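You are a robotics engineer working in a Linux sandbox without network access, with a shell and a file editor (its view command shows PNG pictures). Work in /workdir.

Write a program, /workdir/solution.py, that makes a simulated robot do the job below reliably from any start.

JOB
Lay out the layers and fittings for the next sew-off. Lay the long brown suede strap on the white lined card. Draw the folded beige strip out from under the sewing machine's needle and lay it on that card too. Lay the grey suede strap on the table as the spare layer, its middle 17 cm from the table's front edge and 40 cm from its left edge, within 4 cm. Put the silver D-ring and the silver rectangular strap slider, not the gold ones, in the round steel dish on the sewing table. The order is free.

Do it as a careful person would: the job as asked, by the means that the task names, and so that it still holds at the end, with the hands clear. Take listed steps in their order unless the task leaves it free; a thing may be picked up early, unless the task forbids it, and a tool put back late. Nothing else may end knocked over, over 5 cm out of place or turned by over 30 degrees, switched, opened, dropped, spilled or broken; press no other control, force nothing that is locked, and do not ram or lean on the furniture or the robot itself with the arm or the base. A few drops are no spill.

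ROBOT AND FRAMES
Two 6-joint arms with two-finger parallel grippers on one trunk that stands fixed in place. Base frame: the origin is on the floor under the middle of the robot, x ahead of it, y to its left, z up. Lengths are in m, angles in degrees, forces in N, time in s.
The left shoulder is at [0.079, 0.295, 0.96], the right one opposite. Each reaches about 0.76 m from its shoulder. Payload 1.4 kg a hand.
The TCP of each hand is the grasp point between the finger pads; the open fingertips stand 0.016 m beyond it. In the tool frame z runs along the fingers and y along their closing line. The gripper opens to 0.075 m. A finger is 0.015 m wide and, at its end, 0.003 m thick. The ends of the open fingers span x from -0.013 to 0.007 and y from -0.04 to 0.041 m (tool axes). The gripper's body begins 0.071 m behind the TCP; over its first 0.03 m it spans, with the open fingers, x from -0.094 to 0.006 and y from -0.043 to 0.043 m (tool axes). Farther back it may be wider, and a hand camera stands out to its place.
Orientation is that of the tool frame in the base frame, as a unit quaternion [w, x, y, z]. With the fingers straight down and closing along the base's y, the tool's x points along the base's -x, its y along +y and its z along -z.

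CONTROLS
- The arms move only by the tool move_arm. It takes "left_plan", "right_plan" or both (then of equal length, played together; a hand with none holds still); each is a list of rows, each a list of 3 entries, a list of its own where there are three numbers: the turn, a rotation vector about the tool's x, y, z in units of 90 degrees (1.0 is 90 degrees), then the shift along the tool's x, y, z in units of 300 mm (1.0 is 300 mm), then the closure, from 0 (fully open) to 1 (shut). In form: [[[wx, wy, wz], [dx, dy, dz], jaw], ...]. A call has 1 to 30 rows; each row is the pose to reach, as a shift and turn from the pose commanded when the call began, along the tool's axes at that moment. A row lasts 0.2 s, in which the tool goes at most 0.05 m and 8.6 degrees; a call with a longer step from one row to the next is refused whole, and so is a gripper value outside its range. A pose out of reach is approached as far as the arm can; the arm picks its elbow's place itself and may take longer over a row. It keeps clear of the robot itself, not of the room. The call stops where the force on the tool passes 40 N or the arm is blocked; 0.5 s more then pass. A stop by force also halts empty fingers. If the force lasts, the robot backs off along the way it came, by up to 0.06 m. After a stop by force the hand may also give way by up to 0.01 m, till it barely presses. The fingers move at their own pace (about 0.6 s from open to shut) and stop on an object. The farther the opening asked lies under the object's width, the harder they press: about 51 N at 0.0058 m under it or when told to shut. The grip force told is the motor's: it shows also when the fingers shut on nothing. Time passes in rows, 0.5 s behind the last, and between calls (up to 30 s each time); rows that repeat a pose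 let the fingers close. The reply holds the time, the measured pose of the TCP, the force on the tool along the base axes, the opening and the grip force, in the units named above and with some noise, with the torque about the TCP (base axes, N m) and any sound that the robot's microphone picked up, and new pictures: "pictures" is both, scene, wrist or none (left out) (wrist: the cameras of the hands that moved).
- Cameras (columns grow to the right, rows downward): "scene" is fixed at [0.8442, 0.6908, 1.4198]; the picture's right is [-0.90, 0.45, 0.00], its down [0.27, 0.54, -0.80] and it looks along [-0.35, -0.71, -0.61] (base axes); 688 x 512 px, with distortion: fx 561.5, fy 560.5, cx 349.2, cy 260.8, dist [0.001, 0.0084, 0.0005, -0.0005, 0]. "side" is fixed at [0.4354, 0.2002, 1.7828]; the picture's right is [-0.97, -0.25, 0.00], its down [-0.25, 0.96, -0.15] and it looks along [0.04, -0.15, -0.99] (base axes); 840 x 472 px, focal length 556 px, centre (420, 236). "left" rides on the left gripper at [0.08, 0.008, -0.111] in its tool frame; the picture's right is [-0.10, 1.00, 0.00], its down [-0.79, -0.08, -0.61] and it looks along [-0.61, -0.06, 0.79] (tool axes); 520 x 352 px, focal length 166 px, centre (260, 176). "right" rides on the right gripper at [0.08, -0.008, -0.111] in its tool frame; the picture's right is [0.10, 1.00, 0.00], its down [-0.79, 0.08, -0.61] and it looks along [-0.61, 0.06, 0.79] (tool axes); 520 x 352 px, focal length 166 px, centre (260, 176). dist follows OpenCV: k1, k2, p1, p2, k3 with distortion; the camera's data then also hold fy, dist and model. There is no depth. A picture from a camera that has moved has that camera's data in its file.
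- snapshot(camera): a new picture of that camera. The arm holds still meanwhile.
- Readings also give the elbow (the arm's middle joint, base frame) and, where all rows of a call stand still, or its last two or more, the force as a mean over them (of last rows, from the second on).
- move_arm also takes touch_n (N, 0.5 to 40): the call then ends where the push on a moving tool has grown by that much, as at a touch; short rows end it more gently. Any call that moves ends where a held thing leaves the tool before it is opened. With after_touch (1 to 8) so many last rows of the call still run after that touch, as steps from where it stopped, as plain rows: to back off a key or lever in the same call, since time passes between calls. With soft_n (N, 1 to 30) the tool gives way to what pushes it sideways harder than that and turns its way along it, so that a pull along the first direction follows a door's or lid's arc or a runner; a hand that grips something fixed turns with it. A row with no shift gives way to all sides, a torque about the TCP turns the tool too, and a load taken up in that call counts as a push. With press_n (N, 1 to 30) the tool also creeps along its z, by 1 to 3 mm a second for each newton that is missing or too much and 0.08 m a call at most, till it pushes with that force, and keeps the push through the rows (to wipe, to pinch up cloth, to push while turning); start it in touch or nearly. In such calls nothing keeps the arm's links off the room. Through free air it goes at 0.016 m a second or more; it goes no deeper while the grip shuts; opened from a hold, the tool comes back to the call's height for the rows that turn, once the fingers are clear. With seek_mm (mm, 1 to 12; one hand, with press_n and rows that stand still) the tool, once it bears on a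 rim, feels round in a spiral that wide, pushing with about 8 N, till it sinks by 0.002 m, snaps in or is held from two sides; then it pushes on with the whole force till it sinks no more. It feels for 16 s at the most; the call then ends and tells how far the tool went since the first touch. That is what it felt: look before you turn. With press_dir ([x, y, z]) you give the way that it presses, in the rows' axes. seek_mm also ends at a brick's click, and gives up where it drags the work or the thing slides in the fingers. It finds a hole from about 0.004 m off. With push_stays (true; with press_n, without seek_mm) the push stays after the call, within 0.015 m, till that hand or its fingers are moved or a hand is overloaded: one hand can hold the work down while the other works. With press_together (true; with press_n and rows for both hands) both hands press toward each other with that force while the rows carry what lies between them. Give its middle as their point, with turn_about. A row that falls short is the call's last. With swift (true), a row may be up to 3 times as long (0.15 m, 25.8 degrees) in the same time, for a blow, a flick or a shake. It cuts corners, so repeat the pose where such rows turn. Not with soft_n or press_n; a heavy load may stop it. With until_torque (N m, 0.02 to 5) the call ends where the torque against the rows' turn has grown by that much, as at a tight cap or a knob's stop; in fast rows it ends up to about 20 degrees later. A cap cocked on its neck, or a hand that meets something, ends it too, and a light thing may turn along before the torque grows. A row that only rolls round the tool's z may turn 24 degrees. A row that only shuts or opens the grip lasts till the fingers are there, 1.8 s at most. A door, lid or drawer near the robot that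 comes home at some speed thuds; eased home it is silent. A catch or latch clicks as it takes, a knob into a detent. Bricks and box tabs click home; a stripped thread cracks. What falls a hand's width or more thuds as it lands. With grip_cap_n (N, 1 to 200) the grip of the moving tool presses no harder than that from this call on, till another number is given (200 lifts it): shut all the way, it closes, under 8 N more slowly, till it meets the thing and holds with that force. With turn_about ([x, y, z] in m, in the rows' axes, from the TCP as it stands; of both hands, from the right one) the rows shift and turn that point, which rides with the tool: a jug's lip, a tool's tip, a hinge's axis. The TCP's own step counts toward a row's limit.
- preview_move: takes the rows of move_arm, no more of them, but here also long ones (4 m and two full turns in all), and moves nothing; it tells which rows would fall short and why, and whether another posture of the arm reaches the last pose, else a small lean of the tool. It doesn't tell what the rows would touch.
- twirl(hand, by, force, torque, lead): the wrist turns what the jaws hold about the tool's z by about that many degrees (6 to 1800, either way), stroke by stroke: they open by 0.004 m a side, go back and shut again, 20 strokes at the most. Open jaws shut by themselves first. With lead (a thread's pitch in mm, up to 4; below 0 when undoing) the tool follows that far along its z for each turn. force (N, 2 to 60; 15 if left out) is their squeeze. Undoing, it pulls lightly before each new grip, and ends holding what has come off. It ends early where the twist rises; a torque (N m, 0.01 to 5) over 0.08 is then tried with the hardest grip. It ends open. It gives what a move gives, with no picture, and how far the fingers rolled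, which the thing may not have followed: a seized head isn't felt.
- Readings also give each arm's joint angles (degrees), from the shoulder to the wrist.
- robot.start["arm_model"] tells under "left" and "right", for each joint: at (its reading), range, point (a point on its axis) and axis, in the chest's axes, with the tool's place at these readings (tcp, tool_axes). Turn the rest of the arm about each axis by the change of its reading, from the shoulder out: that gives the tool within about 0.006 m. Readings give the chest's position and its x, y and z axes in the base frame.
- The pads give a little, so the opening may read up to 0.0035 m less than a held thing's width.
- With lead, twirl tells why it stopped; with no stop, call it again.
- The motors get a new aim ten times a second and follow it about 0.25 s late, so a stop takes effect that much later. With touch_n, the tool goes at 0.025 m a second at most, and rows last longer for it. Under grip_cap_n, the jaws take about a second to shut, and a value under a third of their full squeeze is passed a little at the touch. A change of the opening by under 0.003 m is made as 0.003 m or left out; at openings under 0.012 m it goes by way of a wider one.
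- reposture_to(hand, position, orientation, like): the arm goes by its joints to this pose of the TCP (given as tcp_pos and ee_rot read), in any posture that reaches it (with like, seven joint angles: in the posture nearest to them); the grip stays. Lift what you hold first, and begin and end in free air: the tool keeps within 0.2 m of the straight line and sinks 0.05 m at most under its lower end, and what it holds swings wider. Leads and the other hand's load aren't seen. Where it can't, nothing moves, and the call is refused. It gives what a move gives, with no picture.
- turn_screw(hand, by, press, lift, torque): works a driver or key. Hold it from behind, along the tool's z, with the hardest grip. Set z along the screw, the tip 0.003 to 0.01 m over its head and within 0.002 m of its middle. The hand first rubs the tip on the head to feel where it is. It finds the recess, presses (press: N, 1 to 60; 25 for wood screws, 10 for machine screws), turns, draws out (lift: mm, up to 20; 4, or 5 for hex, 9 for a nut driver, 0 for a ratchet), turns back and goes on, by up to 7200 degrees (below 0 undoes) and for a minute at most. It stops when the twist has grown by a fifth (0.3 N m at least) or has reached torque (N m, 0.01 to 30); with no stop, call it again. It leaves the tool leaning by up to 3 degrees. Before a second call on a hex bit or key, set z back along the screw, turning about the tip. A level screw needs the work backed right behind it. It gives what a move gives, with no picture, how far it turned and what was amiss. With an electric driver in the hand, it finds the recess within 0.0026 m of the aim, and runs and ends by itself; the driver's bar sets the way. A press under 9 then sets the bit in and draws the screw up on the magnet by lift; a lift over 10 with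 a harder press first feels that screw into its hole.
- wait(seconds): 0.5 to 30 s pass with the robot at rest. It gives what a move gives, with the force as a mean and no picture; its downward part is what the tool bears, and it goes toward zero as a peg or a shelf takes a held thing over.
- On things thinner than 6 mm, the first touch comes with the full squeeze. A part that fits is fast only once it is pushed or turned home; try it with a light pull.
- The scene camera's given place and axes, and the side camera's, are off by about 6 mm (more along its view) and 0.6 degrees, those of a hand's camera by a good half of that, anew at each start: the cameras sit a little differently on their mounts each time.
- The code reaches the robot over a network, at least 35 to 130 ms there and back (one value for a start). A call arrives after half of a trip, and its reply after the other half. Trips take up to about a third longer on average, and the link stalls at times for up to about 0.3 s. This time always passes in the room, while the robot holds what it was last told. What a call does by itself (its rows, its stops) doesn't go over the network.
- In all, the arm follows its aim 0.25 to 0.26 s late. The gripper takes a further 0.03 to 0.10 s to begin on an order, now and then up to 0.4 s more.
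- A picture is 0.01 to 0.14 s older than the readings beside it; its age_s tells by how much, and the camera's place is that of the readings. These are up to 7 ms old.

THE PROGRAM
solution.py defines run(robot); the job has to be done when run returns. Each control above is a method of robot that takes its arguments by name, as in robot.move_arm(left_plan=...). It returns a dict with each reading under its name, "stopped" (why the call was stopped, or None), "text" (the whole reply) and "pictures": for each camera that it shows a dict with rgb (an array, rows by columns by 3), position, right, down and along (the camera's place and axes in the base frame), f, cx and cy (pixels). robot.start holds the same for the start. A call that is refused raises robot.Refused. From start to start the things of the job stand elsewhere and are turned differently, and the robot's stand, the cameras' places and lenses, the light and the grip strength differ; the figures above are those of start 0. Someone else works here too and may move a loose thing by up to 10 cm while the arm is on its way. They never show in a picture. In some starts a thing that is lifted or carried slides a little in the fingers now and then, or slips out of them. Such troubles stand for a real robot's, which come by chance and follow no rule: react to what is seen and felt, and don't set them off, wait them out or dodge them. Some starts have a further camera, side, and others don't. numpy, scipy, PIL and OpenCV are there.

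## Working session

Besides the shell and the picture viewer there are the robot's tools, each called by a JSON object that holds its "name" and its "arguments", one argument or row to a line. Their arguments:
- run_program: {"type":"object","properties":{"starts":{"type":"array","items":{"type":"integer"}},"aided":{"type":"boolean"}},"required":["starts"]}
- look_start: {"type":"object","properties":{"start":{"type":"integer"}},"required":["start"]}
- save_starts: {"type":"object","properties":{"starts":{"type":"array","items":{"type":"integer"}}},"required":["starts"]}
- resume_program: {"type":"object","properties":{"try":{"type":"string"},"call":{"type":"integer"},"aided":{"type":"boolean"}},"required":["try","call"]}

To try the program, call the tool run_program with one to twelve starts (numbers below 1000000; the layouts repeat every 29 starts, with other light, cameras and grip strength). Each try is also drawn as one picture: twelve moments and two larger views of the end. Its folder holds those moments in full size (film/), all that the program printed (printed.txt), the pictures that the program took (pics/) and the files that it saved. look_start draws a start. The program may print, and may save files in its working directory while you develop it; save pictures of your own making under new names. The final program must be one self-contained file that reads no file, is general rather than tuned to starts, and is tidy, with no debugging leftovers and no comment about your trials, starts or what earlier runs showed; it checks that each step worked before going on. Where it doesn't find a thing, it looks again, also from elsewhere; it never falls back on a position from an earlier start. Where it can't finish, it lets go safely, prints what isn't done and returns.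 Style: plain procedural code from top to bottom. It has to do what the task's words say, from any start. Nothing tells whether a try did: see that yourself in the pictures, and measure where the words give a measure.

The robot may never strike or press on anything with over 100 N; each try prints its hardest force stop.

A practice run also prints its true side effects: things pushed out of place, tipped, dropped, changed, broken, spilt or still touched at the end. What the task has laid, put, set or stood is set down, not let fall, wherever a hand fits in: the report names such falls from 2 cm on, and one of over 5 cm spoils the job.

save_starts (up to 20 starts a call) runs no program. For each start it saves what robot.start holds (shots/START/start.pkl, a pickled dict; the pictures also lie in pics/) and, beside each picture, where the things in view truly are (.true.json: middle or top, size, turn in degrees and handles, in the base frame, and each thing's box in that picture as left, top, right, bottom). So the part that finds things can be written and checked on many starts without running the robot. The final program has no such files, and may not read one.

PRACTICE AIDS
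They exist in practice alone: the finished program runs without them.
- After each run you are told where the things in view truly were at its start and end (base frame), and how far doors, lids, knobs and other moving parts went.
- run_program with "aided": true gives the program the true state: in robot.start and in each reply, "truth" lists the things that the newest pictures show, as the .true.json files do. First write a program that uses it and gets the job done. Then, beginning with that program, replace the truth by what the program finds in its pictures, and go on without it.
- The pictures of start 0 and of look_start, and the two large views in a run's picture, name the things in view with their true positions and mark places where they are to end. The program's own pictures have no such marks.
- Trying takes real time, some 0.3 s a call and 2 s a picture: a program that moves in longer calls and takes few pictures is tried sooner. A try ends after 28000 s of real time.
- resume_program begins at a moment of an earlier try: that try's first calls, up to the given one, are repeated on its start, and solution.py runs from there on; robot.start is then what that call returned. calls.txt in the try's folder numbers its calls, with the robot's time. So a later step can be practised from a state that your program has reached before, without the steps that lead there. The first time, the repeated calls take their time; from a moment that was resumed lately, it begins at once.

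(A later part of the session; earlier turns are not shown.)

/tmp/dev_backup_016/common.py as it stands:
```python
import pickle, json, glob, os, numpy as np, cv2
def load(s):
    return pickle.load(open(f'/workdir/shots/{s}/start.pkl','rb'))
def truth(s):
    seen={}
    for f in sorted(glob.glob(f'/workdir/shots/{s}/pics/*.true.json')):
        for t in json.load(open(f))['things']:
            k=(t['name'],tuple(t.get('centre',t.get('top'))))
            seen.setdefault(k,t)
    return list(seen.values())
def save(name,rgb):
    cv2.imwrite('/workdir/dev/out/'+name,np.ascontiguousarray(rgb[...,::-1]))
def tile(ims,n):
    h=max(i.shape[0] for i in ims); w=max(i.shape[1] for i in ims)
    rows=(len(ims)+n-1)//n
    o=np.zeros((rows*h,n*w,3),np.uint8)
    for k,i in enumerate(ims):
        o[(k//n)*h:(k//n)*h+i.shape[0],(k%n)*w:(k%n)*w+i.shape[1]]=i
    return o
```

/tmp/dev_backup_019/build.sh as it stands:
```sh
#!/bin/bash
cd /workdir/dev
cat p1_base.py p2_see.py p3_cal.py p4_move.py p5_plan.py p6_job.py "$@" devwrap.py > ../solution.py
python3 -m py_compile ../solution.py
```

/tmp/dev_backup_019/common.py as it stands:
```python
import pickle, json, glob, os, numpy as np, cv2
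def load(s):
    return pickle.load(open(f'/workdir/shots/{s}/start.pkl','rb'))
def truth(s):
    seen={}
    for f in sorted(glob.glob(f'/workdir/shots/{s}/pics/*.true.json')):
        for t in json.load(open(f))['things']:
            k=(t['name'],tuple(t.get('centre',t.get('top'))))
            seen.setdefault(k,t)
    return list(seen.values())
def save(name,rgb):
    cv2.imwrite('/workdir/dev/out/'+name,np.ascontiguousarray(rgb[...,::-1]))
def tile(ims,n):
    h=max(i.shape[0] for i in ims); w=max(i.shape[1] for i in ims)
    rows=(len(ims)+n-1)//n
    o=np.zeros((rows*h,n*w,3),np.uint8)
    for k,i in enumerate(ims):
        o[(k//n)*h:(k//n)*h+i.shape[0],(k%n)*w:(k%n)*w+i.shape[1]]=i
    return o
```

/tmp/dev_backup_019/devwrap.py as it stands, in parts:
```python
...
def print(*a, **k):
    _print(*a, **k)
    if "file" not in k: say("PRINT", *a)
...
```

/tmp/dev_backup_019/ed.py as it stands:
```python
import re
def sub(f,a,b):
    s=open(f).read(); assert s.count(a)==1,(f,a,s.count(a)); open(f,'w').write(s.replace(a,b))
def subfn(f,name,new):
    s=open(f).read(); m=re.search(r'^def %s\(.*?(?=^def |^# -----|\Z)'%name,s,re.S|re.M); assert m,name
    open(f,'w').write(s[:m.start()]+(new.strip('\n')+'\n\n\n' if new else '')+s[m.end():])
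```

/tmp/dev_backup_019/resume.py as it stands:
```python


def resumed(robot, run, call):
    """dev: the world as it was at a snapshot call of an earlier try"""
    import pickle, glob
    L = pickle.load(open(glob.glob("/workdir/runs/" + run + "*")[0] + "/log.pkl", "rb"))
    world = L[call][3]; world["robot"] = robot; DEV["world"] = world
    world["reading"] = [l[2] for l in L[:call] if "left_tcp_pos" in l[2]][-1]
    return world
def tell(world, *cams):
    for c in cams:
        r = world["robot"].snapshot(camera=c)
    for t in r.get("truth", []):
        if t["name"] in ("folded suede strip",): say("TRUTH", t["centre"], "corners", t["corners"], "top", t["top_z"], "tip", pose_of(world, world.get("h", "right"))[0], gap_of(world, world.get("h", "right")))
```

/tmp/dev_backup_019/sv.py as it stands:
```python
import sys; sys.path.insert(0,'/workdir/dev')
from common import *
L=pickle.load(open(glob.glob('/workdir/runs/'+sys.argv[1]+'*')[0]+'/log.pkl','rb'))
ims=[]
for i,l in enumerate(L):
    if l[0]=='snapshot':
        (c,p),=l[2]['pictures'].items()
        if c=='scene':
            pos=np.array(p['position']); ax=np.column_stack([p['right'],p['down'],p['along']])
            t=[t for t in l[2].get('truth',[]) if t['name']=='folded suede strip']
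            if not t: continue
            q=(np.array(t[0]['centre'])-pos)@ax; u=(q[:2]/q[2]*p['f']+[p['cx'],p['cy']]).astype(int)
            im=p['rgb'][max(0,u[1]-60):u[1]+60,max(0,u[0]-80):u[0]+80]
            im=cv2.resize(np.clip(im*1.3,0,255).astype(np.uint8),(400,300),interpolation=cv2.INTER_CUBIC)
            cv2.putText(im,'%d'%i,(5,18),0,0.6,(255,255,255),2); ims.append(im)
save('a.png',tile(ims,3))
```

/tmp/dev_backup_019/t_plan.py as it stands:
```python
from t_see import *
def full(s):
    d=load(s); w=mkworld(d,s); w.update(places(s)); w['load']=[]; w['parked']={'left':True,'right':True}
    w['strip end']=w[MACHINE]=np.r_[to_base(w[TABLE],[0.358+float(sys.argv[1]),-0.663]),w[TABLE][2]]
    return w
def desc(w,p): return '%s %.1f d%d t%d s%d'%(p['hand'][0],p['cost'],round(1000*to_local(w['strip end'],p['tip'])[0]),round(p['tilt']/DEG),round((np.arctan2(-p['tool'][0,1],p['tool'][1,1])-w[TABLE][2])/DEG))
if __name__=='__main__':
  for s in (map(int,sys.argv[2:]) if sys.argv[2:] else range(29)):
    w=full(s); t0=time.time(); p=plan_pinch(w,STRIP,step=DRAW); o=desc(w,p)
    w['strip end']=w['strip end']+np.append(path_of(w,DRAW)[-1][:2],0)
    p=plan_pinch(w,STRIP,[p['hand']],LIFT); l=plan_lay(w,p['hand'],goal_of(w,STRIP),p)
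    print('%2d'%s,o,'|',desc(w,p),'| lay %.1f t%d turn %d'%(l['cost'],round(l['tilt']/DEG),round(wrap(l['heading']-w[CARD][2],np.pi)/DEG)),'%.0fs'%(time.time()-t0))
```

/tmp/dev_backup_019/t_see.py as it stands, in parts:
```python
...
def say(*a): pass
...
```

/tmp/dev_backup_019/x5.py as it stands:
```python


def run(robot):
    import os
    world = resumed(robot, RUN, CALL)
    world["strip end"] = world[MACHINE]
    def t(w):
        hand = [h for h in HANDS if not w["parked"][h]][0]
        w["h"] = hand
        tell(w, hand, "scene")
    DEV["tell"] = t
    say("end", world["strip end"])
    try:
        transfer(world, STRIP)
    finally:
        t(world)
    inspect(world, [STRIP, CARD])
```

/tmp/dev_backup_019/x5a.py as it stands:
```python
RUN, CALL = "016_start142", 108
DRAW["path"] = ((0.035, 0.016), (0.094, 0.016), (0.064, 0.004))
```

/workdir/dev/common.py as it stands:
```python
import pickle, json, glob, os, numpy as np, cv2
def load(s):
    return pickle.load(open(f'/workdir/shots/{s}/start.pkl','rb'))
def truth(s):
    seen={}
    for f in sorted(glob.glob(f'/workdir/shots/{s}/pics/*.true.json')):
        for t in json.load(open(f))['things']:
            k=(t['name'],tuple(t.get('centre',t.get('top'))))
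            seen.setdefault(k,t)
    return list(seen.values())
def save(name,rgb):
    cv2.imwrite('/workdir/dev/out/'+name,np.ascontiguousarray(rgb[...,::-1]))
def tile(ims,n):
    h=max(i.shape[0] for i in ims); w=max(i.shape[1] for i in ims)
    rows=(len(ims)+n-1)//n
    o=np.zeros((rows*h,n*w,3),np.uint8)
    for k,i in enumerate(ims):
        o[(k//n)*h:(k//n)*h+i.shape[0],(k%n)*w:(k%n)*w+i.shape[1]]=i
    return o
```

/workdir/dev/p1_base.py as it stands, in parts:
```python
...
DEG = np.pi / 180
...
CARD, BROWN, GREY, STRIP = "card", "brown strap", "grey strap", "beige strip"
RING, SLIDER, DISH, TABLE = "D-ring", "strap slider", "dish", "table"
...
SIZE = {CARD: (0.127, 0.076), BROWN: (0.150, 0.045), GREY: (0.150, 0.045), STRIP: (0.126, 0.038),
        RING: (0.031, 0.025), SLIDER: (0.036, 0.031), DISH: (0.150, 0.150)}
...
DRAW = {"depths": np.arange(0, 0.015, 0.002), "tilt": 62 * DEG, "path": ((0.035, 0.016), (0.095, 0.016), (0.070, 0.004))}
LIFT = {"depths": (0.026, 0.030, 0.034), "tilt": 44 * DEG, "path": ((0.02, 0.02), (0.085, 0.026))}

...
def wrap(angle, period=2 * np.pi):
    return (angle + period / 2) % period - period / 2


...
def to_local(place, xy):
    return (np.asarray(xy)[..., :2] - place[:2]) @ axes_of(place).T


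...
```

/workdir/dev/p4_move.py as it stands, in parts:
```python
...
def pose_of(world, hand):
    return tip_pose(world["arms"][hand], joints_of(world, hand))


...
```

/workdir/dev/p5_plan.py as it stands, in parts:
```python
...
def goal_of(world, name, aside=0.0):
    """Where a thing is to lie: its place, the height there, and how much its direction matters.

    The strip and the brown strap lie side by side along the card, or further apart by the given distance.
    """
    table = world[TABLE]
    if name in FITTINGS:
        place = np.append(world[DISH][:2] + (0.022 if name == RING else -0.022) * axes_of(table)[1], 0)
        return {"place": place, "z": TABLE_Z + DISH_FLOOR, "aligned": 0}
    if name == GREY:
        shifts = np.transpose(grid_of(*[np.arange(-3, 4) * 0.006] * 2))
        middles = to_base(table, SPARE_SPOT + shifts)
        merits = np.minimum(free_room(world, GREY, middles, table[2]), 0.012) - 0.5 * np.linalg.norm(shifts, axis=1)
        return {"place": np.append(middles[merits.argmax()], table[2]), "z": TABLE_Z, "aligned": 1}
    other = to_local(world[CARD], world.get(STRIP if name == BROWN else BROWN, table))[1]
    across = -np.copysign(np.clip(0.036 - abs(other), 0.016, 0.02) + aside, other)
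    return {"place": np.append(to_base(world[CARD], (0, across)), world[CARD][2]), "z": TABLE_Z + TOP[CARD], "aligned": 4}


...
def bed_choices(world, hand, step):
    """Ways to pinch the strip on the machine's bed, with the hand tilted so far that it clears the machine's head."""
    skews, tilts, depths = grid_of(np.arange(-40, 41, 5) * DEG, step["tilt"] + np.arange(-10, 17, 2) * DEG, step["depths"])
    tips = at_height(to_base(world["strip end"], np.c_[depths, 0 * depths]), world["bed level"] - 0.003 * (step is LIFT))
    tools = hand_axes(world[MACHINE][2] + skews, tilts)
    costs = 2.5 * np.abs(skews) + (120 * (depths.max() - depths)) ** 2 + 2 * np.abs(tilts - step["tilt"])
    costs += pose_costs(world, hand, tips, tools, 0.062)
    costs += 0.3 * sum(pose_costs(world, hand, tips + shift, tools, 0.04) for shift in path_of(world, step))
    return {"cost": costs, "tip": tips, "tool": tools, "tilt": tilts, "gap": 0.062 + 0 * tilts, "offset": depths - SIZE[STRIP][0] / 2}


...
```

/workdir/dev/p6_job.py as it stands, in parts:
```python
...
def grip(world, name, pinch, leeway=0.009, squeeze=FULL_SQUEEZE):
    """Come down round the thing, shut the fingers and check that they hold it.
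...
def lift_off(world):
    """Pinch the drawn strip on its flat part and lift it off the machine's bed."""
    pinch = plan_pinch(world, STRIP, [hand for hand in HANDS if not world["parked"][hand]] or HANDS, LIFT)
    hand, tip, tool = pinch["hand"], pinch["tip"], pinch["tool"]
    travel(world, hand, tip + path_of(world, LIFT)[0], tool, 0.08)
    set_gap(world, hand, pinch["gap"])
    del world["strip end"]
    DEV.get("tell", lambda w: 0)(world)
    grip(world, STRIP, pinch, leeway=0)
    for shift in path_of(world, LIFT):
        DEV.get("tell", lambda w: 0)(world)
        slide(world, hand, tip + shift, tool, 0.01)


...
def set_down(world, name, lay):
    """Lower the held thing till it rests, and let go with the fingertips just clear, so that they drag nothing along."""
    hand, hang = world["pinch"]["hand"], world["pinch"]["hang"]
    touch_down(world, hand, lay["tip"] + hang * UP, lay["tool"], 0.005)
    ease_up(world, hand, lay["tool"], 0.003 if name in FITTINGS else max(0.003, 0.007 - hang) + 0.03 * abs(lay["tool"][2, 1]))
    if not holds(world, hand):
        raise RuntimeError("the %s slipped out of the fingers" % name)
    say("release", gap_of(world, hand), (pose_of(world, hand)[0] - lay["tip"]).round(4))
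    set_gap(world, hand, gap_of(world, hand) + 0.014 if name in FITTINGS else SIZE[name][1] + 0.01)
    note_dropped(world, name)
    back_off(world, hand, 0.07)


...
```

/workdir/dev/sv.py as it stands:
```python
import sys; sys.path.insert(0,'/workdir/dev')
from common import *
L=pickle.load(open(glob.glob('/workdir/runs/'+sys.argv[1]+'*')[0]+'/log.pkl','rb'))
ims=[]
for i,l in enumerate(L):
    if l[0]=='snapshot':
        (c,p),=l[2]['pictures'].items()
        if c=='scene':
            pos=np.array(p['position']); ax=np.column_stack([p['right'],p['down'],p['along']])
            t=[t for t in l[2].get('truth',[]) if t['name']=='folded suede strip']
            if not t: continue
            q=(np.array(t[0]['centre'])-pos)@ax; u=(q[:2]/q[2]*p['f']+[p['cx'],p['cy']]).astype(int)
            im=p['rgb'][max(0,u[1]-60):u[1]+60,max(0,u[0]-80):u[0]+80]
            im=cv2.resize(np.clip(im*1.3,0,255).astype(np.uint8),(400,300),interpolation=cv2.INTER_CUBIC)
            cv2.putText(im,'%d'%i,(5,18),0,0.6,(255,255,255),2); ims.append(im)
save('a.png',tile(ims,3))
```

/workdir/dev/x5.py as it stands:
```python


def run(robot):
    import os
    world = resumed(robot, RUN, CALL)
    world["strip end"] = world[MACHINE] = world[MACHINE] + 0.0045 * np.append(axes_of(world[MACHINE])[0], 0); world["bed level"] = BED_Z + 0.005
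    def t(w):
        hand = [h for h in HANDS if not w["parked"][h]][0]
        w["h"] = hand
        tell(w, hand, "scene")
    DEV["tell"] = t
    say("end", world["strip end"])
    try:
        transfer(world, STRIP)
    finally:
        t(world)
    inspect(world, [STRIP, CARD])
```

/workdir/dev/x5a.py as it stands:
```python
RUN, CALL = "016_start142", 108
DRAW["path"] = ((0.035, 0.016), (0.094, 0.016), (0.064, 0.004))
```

```bash
cd /workdir/dev && python3 - <<'E'
from ed import *
sub('p5_plan.py','''    costs = 2.5 * np.abs(skews) + (120 * (depths.max() - depths)) ** 2 + 2 * np.abs(tilts - step["tilt"])''',
'''    shallow = depths.max() - depths + SIZE[STRIP][1] / 2 * np.abs(np.sin(skews))
    costs = 1.5 * np.abs(skews) + (100 * shallow) ** 2 + 2 * np.abs(tilts - step["tilt"])''')
E
sed -i "s/w\['load'\]=\[\];/w['load']=[]; w['bed level']=BED_Z+0.005;/" t_plan.py; python3 t_plan.py 0; sed -n 102,106p ../runs/019_start158/calls.txt; sed -n 102,106p ../runs/019_start149/calls.txt; echo 'RUN, CALL = "019_start158", 104' > x5a.py;  ./build.sh resume.py x5a.py x5.py
```

```text
 0 r 0.4 d14 t62 s-10 | r 0.1 d34 t40 s0 | lay 0.1 t40 turn 0 4s
 1 r 0.2 d12 t64 s0 | r 0.8 d34 t40 s0 | lay 0.9 t40 turn -10 8s
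 2 r 0.3 d12 t66 s0 | r 0.9 d34 t52 s0 | lay 0.7 t40 turn 0 8s
 3 l 0.1 d12 t64 s0 | l 0.4 d34 t44 s-5 | lay 0.3 t40 turn 0 8s
 4 l 2.5 d12 t68 s-15 | l 1.6 d34 t58 s-5 | lay 1.1 t40 turn 0 5s
 5 r 0.1 d12 t64 s0 | r 0.1 d34 t44 s0 | lay 0.1 t45 turn 0 8s
 6 l 0.6 d14 t66 s-10 | l 1.2 d34 t54 s-5 | lay 0.8 t40 turn 0 9s
 7 l 0.2 d12 t64 s0 | l 0.4 d34 t40 s0 | lay 0.5 t35 turn 0 9s
 8 r 0.1 d12 t64 s0 | r 0.3 d34 t40 s0 | lay 0.4 t40 turn 0 9s
 9 l 0.1 d12 t64 s0 | l 0.1 d34 t40 s0 | lay 0.1 t40 turn 0 7s
10 r 0.1 d12 t64 s0 | r 0.1 d34 t44 s0 | lay 0.1 t45 turn 0 6s
11 r 0.1 d12 t64 s0 | r 0.1 d34 t44 s0 | lay 0.1 t45 turn 0 6s
12 l 0.1 d12 t64 s0 | l 0.5 d34 t46 s-5 | lay 0.5 t40 turn 0 6s
13 r 2.2 d10 t68 s10 | r 1.6 d34 t58 s5 | lay 1.0 t40 turn 0 5s
14 r 0.3 d12 t66 s0 | r 0.9 d34 t52 s0 | lay 0.7 t40 turn 0 5s
15 r 0.1 d12 t64 s0 | r 0.1 d34 t40 s0 | lay 0.1 t40 turn 0 8s
16 r 0.1 d12 t64 s0 | r 0.1 d34 t46 s0 | lay 0.1 t45 turn 0 9s
17 r 2.0 d12 t66 s0 | r 2.6 d34 t52 s0 | lay 2.4 t45 turn 20 9s
18 l 0.1 d12 t64 s0 | l 0.3 d34 t46 s-5 | lay 0.1 t45 turn 0 8s
19 l 0.1 d12 t64 s0 | l 0.3 d34 t46 s-5 | lay 0.1 t45 turn 0 7s
20 l 0.1 d12 t64 s0 | l 0.4 d34 t44 s-5 | lay 0.3 t40 turn 0 8s
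21 r 0.3 d12 t66 s0 | r 0.6 d34 t52 s0 | lay 0.5 t45 turn 0 8s
22 r 0.1 d12 t64 s0 | r 0.1 d34 t40 s0 | lay 0.2 t40 turn 0 6s
23 r 0.3 d14 t62 s-5 | r 0.3 d34 t46 s5 | lay 0.1 t45 turn 0 6s
24 r 0.3 d12 t66 s0 | r 0.6 d34 t52 s0 | lay 0.5 t45 turn 0 5s
25 l 0.3 d14 t62 s-5 | l 0.5 d34 t46 s-5 | lay 0.4 t40 turn 0 4s
26 l 0.6 d14 t66 s-10 | l 1.2 d34 t54 s-5 | lay 0.9 t40 turn 0 4s
27 r 0.1 d12 t64 s0 | r 0.1 d34 t40 s0 | lay 0.1 t40 turn 0 4s
28 r 0.1 d12 t64 s0 | r 0.1 d34 t40 s0 | lay 0.2 t40 turn 0 5s
102 180.3 s move_arm
103 181.9 s wait
104 182.0 s snapshot
105 188.9 s move_arm
106 190.0 s move_arm
102 185.0 s move_arm
103 186.6 s wait
104 186.8 s snapshot
105 193.7 s move_arm
106 198.7 s move_arm
```

{"name": "resume_program", "arguments": {
  "try": "019_start158",
  "call": 104,
  "aided": true
}}

```text
start 158: the program ran to its end; ended at 256 s after 65 calls; force stops 0; side effects: none; picture: runs/020_start158/film.png
truly, at the start (base frame, m): suede strap middle [0.55, 0.26, 0.761], its own corners [[0.474, 0.277, 0.763], [0.477, 0.232, 0.761], [0.626, 0.243, 0.761], [0.623, 0.288, 0.763]], 100% lying open; job card middle [0.569, 0.062, 0.76], turned -8.0 degrees; folded suede strip middle [0.802, 0.0, 0.83], its own corners [[0.857, 0.019, 0.859], [0.857, -0.019, 0.859], [0.855, -0.019, 0.861], [0.855, 0.018, 0.861]], 45% lying open; suede strap middle [0.531, 0.449, 0.761], its own corners [[0.458, 0.477, 0.763], [0.454, 0.432, 0.761], [0.603, 0.42, 0.761], [0.607, 0.465, 0.763]], 100% lying open; sewing table front top [0.51, -0.1, 0.76], turned -90.0 degrees; D-ring middle [0.42, -0.085, 0.762], turned 177.0 degrees; fittings dish middle [0.499, -0.272, 0.781], turned -22.0 degrees; strap slider middle [0.517, -0.136, 0.762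], turned -158.0 degrees; zigzag slider middle [0.751, -0.1, 1.001], slid to 0.0 (shut 0.0, open 0.036)
truly, at the end (base frame, m): suede strap middle [0.55, 0.26, 0.761], its own corners [[0.474, 0.277, 0.763], [0.477, 0.232, 0.761], [0.626, 0.243, 0.761], [0.623, 0.288, 0.763]], 100% lying open; job card middle [0.572, 0.063, 0.76], turned -7.0 degrees; folded suede strip middle [0.562, 0.046, 0.77], its own corners [[0.621, 0.048, 0.796], [0.611, 0.012, 0.797], [0.611, 0.016, 0.798], [0.62, 0.052, 0.797]], 47% lying open; suede strap middle [0.531, 0.449, 0.761], its own corners [[0.458, 0.477, 0.763], [0.454, 0.432, 0.761], [0.603, 0.42, 0.761], [0.607, 0.465, 0.763]], 100% lying open; sewing table front top [0.51, -0.1, 0.76], turned -90.0 degrees; D-ring middle [0.496, -0.248, 0.776], turned 166.0 degrees; fittings dish middle [0.499, -0.272, 0.781], turned -22.0 degrees; strap slider middle [0.501, -0.292, 0.776], turned -159.0 degrees
truly, parts that move: zigzag slider slides from 0 (shut) to 36 (open) mm: 0 at the start, 0 to 0 on the way, 0 at the end; slide plate slides from 0 (shut) to 50 (open) mm: 0 at the start, 0 to 0 on the way, 0 at the end; leather clip jaw turns from 0 (shut) to 28 (open) degrees: -0 at the start, -0 to -0 on the way, -0 at the end; thread tension dial turns from 0 (shut) to 240 (open) degrees: -0 at the start, -0 to -0 on the way, 0 at the end; presser foot slides from 0 (shut) to 12 (open) mm: 11.4 at the start, 11.4 to 11.7 on the way, 11.7 at the end; presser foot lever turns from 0 (shut) to 85 (open) degrees: 81.1 at the start, 81.1 to 83.3 on the way, 83.2 at the end; foot pressure knob turns from 0 (shut) to 180 (open) degrees: 90 at the start, 90 to 90 on the way, 90 at the end; drop feed knob turns from 0 (shut) to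 90 (open) degrees: 0 at the start, 0 to 0 on the way, 0 at the end
```

```bash
cd /workdir/dev && cat ../runs/020_start158/say.txt | sed 's/array//g; s/  */ /g' | cut -c1-230; python3 sv.py 020
```

```text
1 end [0.7394 0.0077 0.0002]
1 pinch beige strip right cost 4.5 tilt 67 offset -0.059
9 touch [0.0027 0.0014 0.0061] 2 0.011
10 gap 0.0308 4.0 [-0.0001 -0.0001 0.0056]
13 TRUTH [0.764, -0.004, 0.833] corners [[0.827, 0.019, 0.846], [0.701, 0.012, 0.831], [0.697, -0.019, 0.837], [0.826, -0.035, 0.842]] top 0.847 tip [0.7075 0.0047 0.8359] 0.0308
16 TRUTH [0.703, -0.005, 0.839] corners [[0.76, 0.004, 0.872], [0.641, 0.012, 0.835], [0.637, -0.019, 0.838], [0.759, -0.039, 0.853]] top 0.872 tip [0.6473 0.005 0.8361] 0.0308
19 TRUTH [0.726, 0.002, 0.844] corners [[0.789, 0.004, 0.857], [0.665, 0.02, 0.841], [0.66, -0.012, 0.843], [0.783, -0.032, 0.848]] top 0.881 tip [0.6718 0.0094 0.8417] 0.0308
20 drawn 0.0308 [-0.069 -0.0002 0.0035]
23 TRUTH [0.729, -0.001, 0.83] corners [[0.783, 0.014, 0.861], [0.665, 0.023, 0.822], [0.662, -0.014, 0.824], [0.781, -0.027, 0.86]] top 0.861 tip [0.6734 0.0087 0.8354] 0.0618
26 pinch beige strip right cost 1.9 tilt 59 offset -0.029
29 TRUTH [0.729, -0.001, 0.83] corners [[0.783, 0.014, 0.861], [0.665, 0.023, 0.822], [0.662, -0.014, 0.824], [0.781, -0.027, 0.86]] top 0.861 tip [0.6859 0.0063 0.8535] 0.0618
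35 touch [ 0.0003 0.0012 -0.0017] 0 0.004
36 gap 0.0025 53.8 [0.0002 0.0044 0.0074]
38 TRUTH [0.725, 0.01, 0.842] corners [[0.77, -0.007, 0.887], [0.771, 0.035, 0.883], [0.666, 0.018, 0.834], [0.67, -0.014, 0.816]] top 0.888 tip [0.7045 0.012 0.8359] 0.0025
41 TRUTH [0.705, 0.001, 0.841] corners [[0.744, -0.014, 0.884], [0.743, 0.028, 0.885], [0.646, 0.007, 0.833], [0.651, -0.025, 0.816]] top 0.888 tip [0.6842 0.0049 0.8362] 0.0024
43 find side card (([0.57 , 0.069, 3.008]), 0.56)
43 lay cost 1.1 tilt 40 heading 352
46 find right card (([0.57 , 0.069, 3.008]), 0.68)
59 touch [0.0025 0.0009 0.0063] 2 0.036
60 release 0.0021 [0.0013 0.0014 0.0196]
64 TRUTH [0.562, 0.046, 0.77] corners [[0.62, 0.052, 0.797], [0.503, 0.081, 0.769], [0.493, 0.045, 0.765], [0.611, 0.012, 0.797]] top 0.798 tip [0.4977 0.0623 0.8264] 0.0479
66 find scene beige strip (([0.558, 0.048, 2.828]), 0.65)
66 find scene card (([0.57 , 0.069, 3.008]), 0.68)
66 cpu 9 real 455
```

View /workdir/dev/out/a.png

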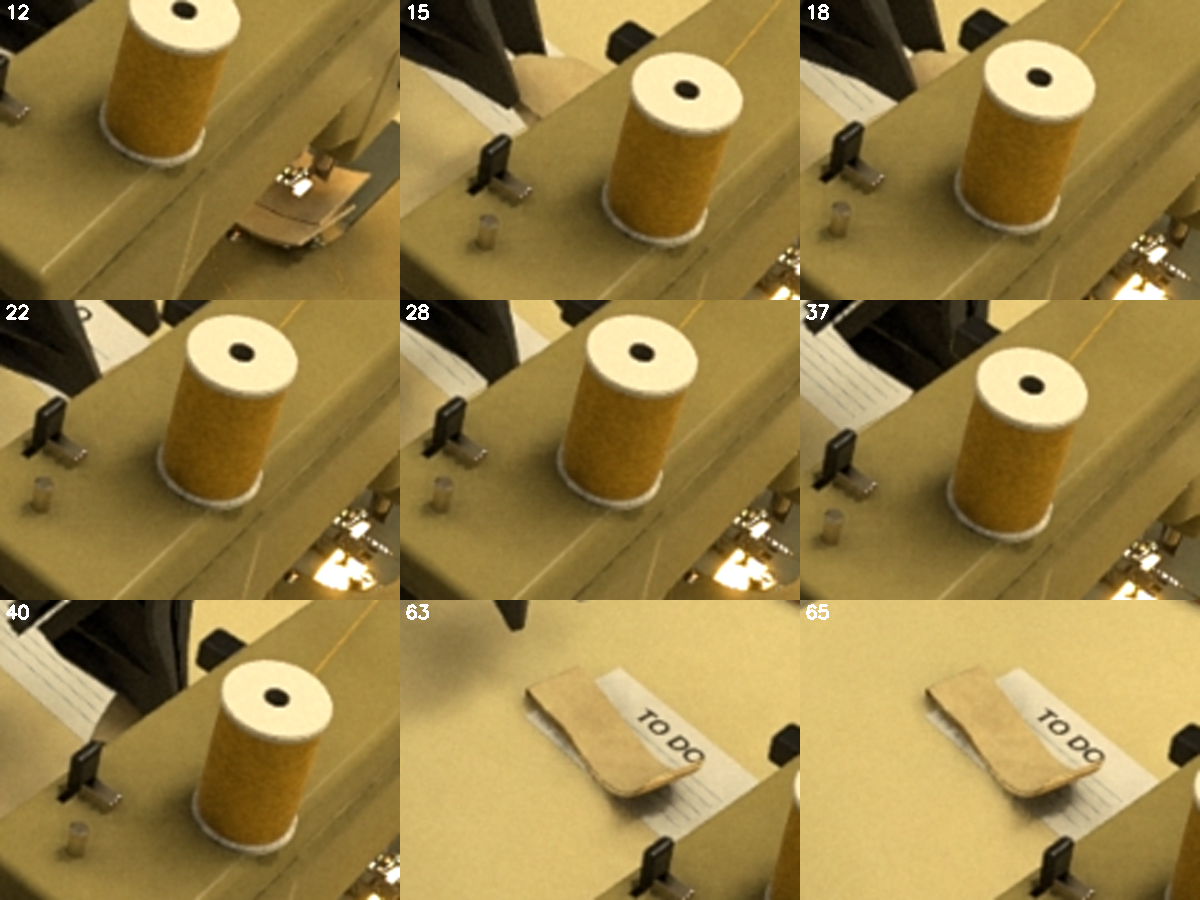

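```bash
cd /workdir/dev && python3 - <<'E'
from ed import *
sub('p5_plan.py','0.003 * (step is LIFT)','0.008 * (step is LIFT)')
sub('p6_job.py','    grip(world, STRIP, pinch, leeway=0)\n','    grip(world, STRIP, pinch, leeway=0)\n    world["pinch"]["hang"] = max(pose_of(world, hand)[0][2] - world["bed level"], 0)\n')
sub('p1_base.py','((0.02, 0.02), (0.085, 0.026))','((0.02, 0.025), (0.085, 0.031))')
E
./build.sh resume.py x5a.py x5.py
```

```text
(no output)
```

{"name": "resume_program", "arguments": {
  "try": "019_start158",
  "call": 104,
  "aided": true
}}

```text
start 158: the program ran to its end; ended at 257 s after 66 calls; force stops 0; side effects: none; picture: runs/021_start158/film.png
truly, at the start (base frame, m): suede strap middle [0.55, 0.26, 0.761], its own corners [[0.474, 0.277, 0.763], [0.477, 0.232, 0.761], [0.626, 0.243, 0.761], [0.623, 0.288, 0.763]], 100% lying open; job card middle [0.569, 0.062, 0.76], turned -8.0 degrees; folded suede strip middle [0.802, 0.0, 0.83], its own corners [[0.857, 0.019, 0.859], [0.857, -0.019, 0.859], [0.855, -0.019, 0.861], [0.855, 0.018, 0.861]], 45% lying open; suede strap middle [0.531, 0.449, 0.761], its own corners [[0.458, 0.477, 0.763], [0.454, 0.432, 0.761], [0.603, 0.42, 0.761], [0.607, 0.465, 0.763]], 100% lying open; sewing table front top [0.51, -0.1, 0.76], turned -90.0 degrees; D-ring middle [0.42, -0.085, 0.762], turned 177.0 degrees; fittings dish middle [0.499, -0.272, 0.781], turned -22.0 degrees; strap slider middle [0.517, -0.136, 0.762], turned -158.0 degrees; zigzag slider middle [0.751, -0.1, 1.001], slid to 0.0 (shut 0.0, open 0.036)
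truly, at the end (base frame, m): suede strap middle [0.55, 0.26, 0.761], its own corners [[0.474, 0.277, 0.763], [0.477, 0.232, 0.761], [0.626, 0.243, 0.761], [0.623, 0.288, 0.763]], 100% lying open; job card middle [0.57, 0.062, 0.76], turned -8.0 degrees; folded suede strip middle [0.561, 0.048, 0.77], its own corners [[0.62, 0.056, 0.796], [0.613, 0.019, 0.796], [0.612, 0.022, 0.797], [0.618, 0.058, 0.796]], 46% lying open; suede strap middle [0.531, 0.449, 0.761], its own corners [[0.458, 0.477, 0.763], [0.454, 0.432, 0.761], [0.603, 0.42, 0.761], [0.607, 0.465, 0.763]], 100% lying open; sewing table front top [0.51, -0.1, 0.76], turned -90.0 degrees; D-ring middle [0.496, -0.248, 0.776], turned 166.0 degrees; fittings dish middle [0.499, -0.272, 0.781], turned -22.0 degrees; strap slider middle [0.501, -0.292, 0.776], turned -159.0 degrees
truly, parts that move: zigzag slider slides from 0 (shut) to 36 (open) mm: 0 at the start, 0 to 0 on the way, 0 at the end; drop feed knob turns from 0 (shut) to 90 (open) degrees: 0 at the start, 0 to 0 on the way, 0 at the end; power switch slides from 0 (shut) to 20 (open) mm: 20 at the start, 20 to 20 on the way, 20 at the end; reverse button slides from 0 (shut) to 7 (open) mm: -0 at the start, -0 to -0 on the way, -0 at the end; stitch length dial turns from 0 (shut) to 250 (open) degrees: 200 at the start, 200 to 200 on the way, 200 at the end; speed pedal turns from 0 (shut) to 10 (open) degrees: -0 at the start, -0 to -0 on the way, -0 at the end; hand wheel turns from 0 (shut) to 360 (open) degrees: -0 at the start, -0 to -0 on the way, -0 at the end; thread tension dial turns from 0 (shut) to 240 (open) degrees: -0 at the start, -0 to -0 on the way, 0 at the end
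```

```bash
cd /workdir/dev && cat ../runs/021_start158/say.txt | sed 's/array//g; s/  */ /g' | cut -c1-200 | tail -17; echo 'RUN, CALL = "019_start149", 104' > x5a.py;  ./build.sh resume.py x5a.py x5.py
```

```text
27 drawn 0.0309 [-0.0701 -0.0008 0.0036]
30 TRUTH [0.727, -0.003, 0.83] corners [[0.781, 0.011, 0.861], [0.663, 0.023, 0.821], [0.659, -0.014, 0.824], [0.779, -0.029, 0.86]] top 0.861 tip [0.6737 0.008 0.8319] 0.0619
32 pinch beige strip right cost 1.8 tilt 59 offset -0.029
35 TRUTH [0.727, -0.003, 0.83] corners [[0.781, 0.011, 0.861], [0.663, 0.023, 0.821], [0.659, -0.014, 0.824], [0.779, -0.029, 0.86]] top 0.861 tip [0.684 0.0057 0.8501] 0.0619
41 touch [0.0028 0.0011 0.0029] 2 0.009
42 gap 0.0037 54.0 [0.0058 0.0054 0.0162]
44 TRUTH [0.727, 0.01, 0.845] corners [[0.768, -0.006, 0.89], [0.769, 0.033, 0.887], [0.667, 0.02, 0.835], [0.672, -0.013, 0.82]] top 0.89 tip [0.709 0.0123 0.8372] 0.0037
47 TRUTH [0.703, -0.001, 0.838] corners [[0.746, -0.017, 0.882], [0.748, 0.022, 0.878], [0.642, 0.008, 0.832], [0.646, -0.025, 0.817]] top 0.882 tip [0.6837 0.0047 0.8339] 0.0037
49 find side card (([0.57 , 0.069, 3.008]), 0.49)
49 lay cost 1.1 tilt 40 heading 352
52 find right card (([0.57 , 0.069, 3.008]), 0.67)
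60 touch [0.0025 0.0015 0.0063] 2 0.013
61 release 0.0037 [0.0017 0.0007 0.0172]
65 TRUTH [0.561, 0.048, 0.77] corners [[0.618, 0.058, 0.796], [0.499, 0.078, 0.77], [0.492, 0.042, 0.765], [0.613, 0.019, 0.796]] top 0.797 tip [0.498 0.0635 0.825 ] 0.0479
67 find scene beige strip (([0.551, 0.052, 2.88 ]), 0.76)
67 find scene card (([0.57 , 0.069, 3.008]), 0.67)
67 cpu 9 real 279
```

{"name": "resume_program", "arguments": {
  "try": "019_start149",
  "call": 104,
  "aided": true
}}

```text
start 149: the program ran to its end; ended at 271 s after 65 calls; force stops 0; side effects: none; picture: runs/022_start149/film.png
truly, at the start (base frame, m): suede strap middle [0.55, 0.26, 0.761], its own corners [[0.474, 0.277, 0.763], [0.477, 0.232, 0.761], [0.626, 0.243, 0.761], [0.623, 0.288, 0.763]], 100% lying open; job card middle [0.605, 0.054, 0.76], turned 111.0 degrees; folded suede strip middle [0.802, 0.0, 0.83], its own corners [[0.857, 0.019, 0.859], [0.857, -0.019, 0.859], [0.855, -0.019, 0.861], [0.855, 0.018, 0.861]], 45% lying open; suede strap middle [0.531, 0.449, 0.761], its own corners [[0.458, 0.477, 0.763], [0.454, 0.432, 0.761], [0.603, 0.42, 0.761], [0.607, 0.465, 0.763]], 100% lying open; sewing table front top [0.51, -0.1, 0.76], turned -90.0 degrees; D-ring middle [0.395, -0.188, 0.762], turned -82.0 degrees; fittings dish middle [0.582, -0.149, 0.781], turned -3.0 degrees; strap slider middle [0.51, -0.043, 0.762], turned 164.0 degrees
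truly, at the end (base frame, m): suede strap middle [0.55, 0.26, 0.761], its own corners [[0.474, 0.277, 0.763], [0.477, 0.232, 0.761], [0.626, 0.243, 0.761], [0.623, 0.288, 0.763]], 100% lying open; job card middle [0.607, 0.052, 0.76], turned 112.0 degrees; folded suede strip middle [0.593, 0.051, 0.771], its own corners [[0.632, -0.001, 0.786], [0.596, -0.013, 0.785], [0.594, -0.013, 0.792], [0.63, -0.001, 0.79]], 47% lying open; suede strap middle [0.531, 0.449, 0.761], its own corners [[0.458, 0.477, 0.763], [0.454, 0.432, 0.761], [0.603, 0.42, 0.761], [0.607, 0.465, 0.763]], 100% lying open; sewing table front top [0.51, -0.1, 0.76], turned -90.0 degrees; D-ring middle [0.578, -0.127, 0.776], turned -84.0 degrees; fittings dish middle [0.582, -0.149, 0.781], turned -3.0 degrees; strap slider middle [0.581, -0.172, 0.776], turned 161.0 degrees
truly, parts that move: slide plate slides from 0 (shut) to 50 (open) mm: 0 at the start, 0 to 0 on the way, 0 at the end; leather clip jaw turns from 0 (shut) to 28 (open) degrees: -0 at the start, -0 to -0 on the way, -0 at the end; thread tension dial turns from 0 (shut) to 240 (open) degrees: -0 at the start, -0 to -0 on the way, 0 at the end; presser foot thumb screw turns from 0 (shut) to 90 (open) degrees: 0 at the start, 0 to 0 on the way, 0 at the end; presser foot slides from 0 (shut) to 12 (open) mm: 11.4 at the start, 11.4 to 11.7 on the way, 11.7 at the end; zigzag slider slides from 0 (shut) to 36 (open) mm: 0 at the start, 0 to 0 on the way, 0 at the end; drop feed knob turns from 0 (shut) to 90 (open) degrees: 0 at the start, 0 to 0 on the way, 0 at the end; foot pressure knob turns from 0 (shut) to 180 (open) degrees: 90 at the start, 90 to 90 on the way, 90 at the end
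```

```bash
cd /workdir/dev && cat ../runs/022_start149/say.txt | sed 's/array//g; s/  */ /g' | cut -c1-200; python3 sv.py 022
```

```text
1 end [ 0.7389 0.001 -0.0023]
1 pinch beige strip left cost 2.9 tilt 67 offset -0.053
11 touch [ 0.0018 -0.0003 0.0037] 2 0.01
12 gap 0.0341 4.1 [ 0.001 -0.0019 0.0041]
15 TRUTH [0.763, 0.005, 0.833] corners [[0.829, 0.026, 0.839], [0.697, 0.028, 0.836], [0.698, -0.006, 0.831], [0.825, -0.021, 0.845]] top 0.846 tip [0.7159 0.003 0.8354] 0.0341
18 TRUTH [0.701, 0.007, 0.839] corners [[0.761, -0.001, 0.861], [0.76, 0.035, 0.851], [0.636, 0.027, 0.838], [0.636, -0.006, 0.832]] top 0.871 tip [0.6546 0.0029 0.8353] 0.0341
21 TRUTH [0.723, 0.0, 0.844] corners [[0.785, -0.008, 0.86], [0.784, 0.027, 0.846], [0.658, 0.021, 0.843], [0.659, -0.013, 0.838]] top 0.883 tip [ 0.6778 -0.0007 0.8393] 0.0341
22 drawn 0.0341 [-0.0694 -0.0002 0.0063]
25 TRUTH [0.726, 0.003, 0.83] corners [[0.781, -0.014, 0.86], [0.78, 0.024, 0.86], [0.66, 0.019, 0.824], [0.661, -0.018, 0.822]] top 0.861 tip [ 0.681 -0.0014 0.8367] 0.0622
27 pinch beige strip left cost 1.8 tilt 58 offset -0.029
30 TRUTH [0.726, 0.003, 0.83] corners [[0.781, -0.014, 0.86], [0.78, 0.024, 0.86], [0.66, 0.019, 0.824], [0.661, -0.018, 0.822]] top 0.861 tip [0.6846 0.0016 0.8538] 0.0622
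37 touch [-0.0004 0.0009 -0.0001] 0 0.002
38 gap 0.0049 60.3 [0.0006 0.0003 0.0029]
40 TRUTH [0.727, 0.002, 0.832] corners [[0.789, -0.018, 0.842], [0.79, 0.02, 0.842], [0.661, 0.011, 0.829], [0.664, -0.001, 0.828]] top 0.846 tip [0.7041 0.001 0.825 ] 0.0049
43 TRUTH [0.707, 0.006, 0.837] corners [[0.773, -0.014, 0.831], [0.773, 0.023, 0.827], [0.641, 0.015, 0.84], [0.643, 0.003, 0.839]] top 0.857 tip [0.683 0.0033 0.8356] 0.0049
45 find side card (([0.604, 0.054, 1.926]), 0.75)
45 lay cost 1.1 tilt 40 heading 290
48 find left card (([0.604, 0.054, 1.926]), 0.77)
59 touch [ 0.0027 -0.0017 0.0045] 2 0.024
60 release 0.0048 [ 0.0056 -0.0029 0.0124]
64 TRUTH [0.593, 0.051, 0.771] corners [[0.632, -0.001, 0.786], [0.588, 0.119, 0.773], [0.555, 0.108, 0.774], [0.594, -0.013, 0.792]] top 0.792 tip [0.5679 0.1164 0.8194] 0.0479
66 find scene beige strip (([0.598, 0.053, 1.883]), 0.75)
66 find scene card (([0.604, 0.054, 1.926]), 0.72)
66 cpu 10 real 503
```

View /workdir/dev/out/a.png

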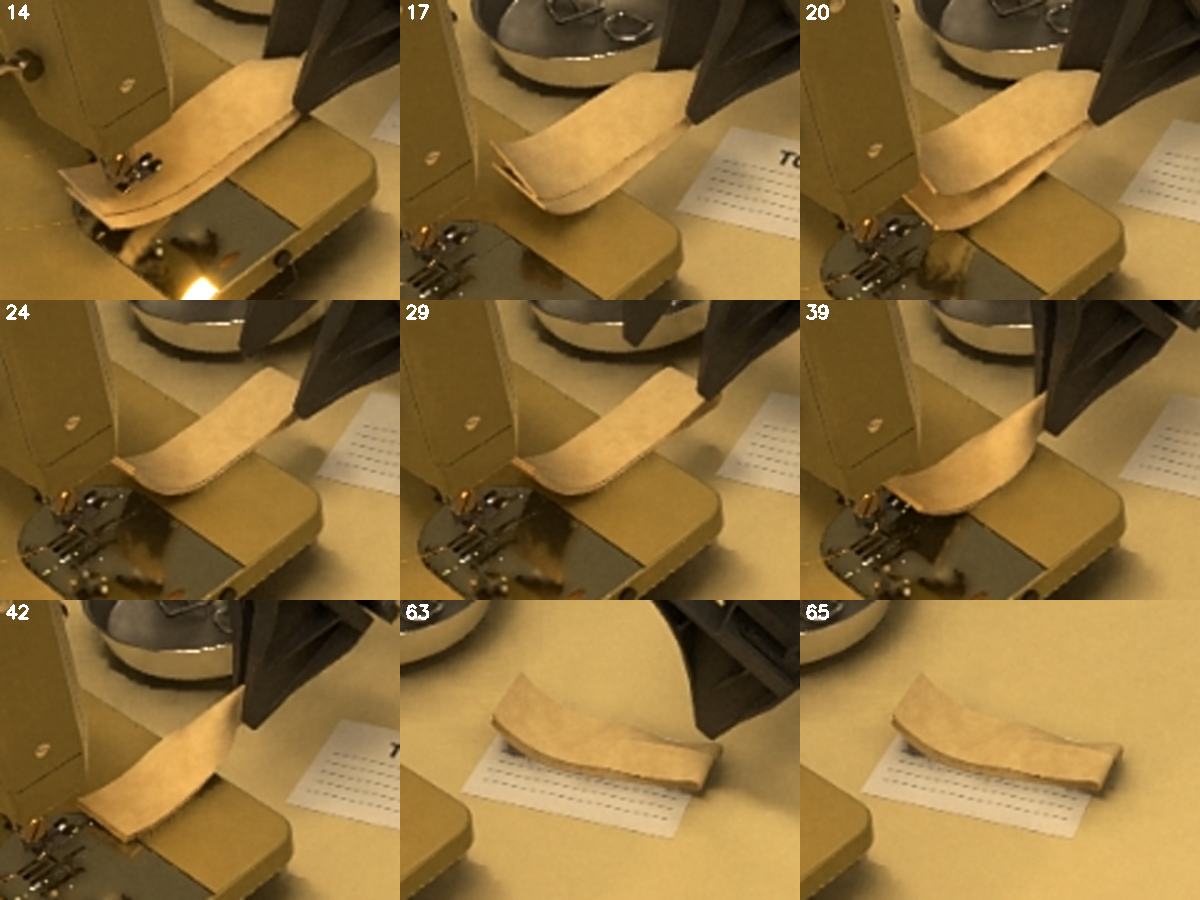

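```bash
cd /workdir/dev && python3 - <<'E'
from ed import *
sub('p5_plan.py','np.clip(0.036 - abs(other), 0.016, 0.02)','np.clip(0.042 - abs(other), 0.017, 0.024)')
sub('p6_job.py','else SIZE[name][1] + 0.01)','else 0.046)')
E
cat > score.py <<'E'
# score.py NNN : truth over time in aided runs
from t_see import *
import re
def state(tr,old):
    o=dict(old)
    for t in tr:
        n={'job card':CARD,'D-ring':RING,'strap slider':SLIDER,'fittings dish':DISH,'folded suede strip':STRIP}.get(t['name'])
        if t['name']=='suede strap':
            n=min((BROWN,GREY),key=lambda k:0) if False else None
            n=t.get('id') or None
        if n in (CARD,RING,SLIDER,DISH): o[n]=np.array([*t['centre'][:2],t.get('yaw',0)*DEG])
        elif n==STRIP: o[n]=np.array(t['centre'])
    return o
for run in sorted(glob.glob('/workdir/runs/'+sys.argv[1]+'*')):
    L=pickle.load(open(run+'/log.pkl','rb')); T=open(run+'/say.txt').read()
    marks=[(int(a),b) for a,b in re.findall(r'(\d+) ===== (.*)',T)]+[(len(L),'end')]
    S={}; out=[]; c0=None; straps=[]
    for i,l in enumerate(L):
        tr=l[2].get('truth') or []
        S=state(tr,S)
        st=[t for t in tr if t['name']=='suede strap']
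        if len(st)==2: straps=st
        if c0 is None and CARD in S: c0=S[CARD]
        for a,b in marks:
            if a==i+1 and b in ('brown strap','grey strap','end') and STRIP in S:
                br=min(straps,key=lambda t:np.linalg.norm(np.array(t['centre'][:2])-S[CARD][:2]))
                f=lambda p:'%d,%d'%tuple((to_local(S[CARD],p)*1000).round())
                out.append('%s: strip %s%s card %d/%d°'%(b[:3],f(S[STRIP]),'' if b=='brown strap' else ' brown '+f(br['centre']),np.linalg.norm((S[CARD]-c0)[:2])*1000,wrap(S[CARD][2]-c0[2])/DEG))
    print(run[14:],' | '.join(out))
E
./build.sh
```

```text
(no output)
```

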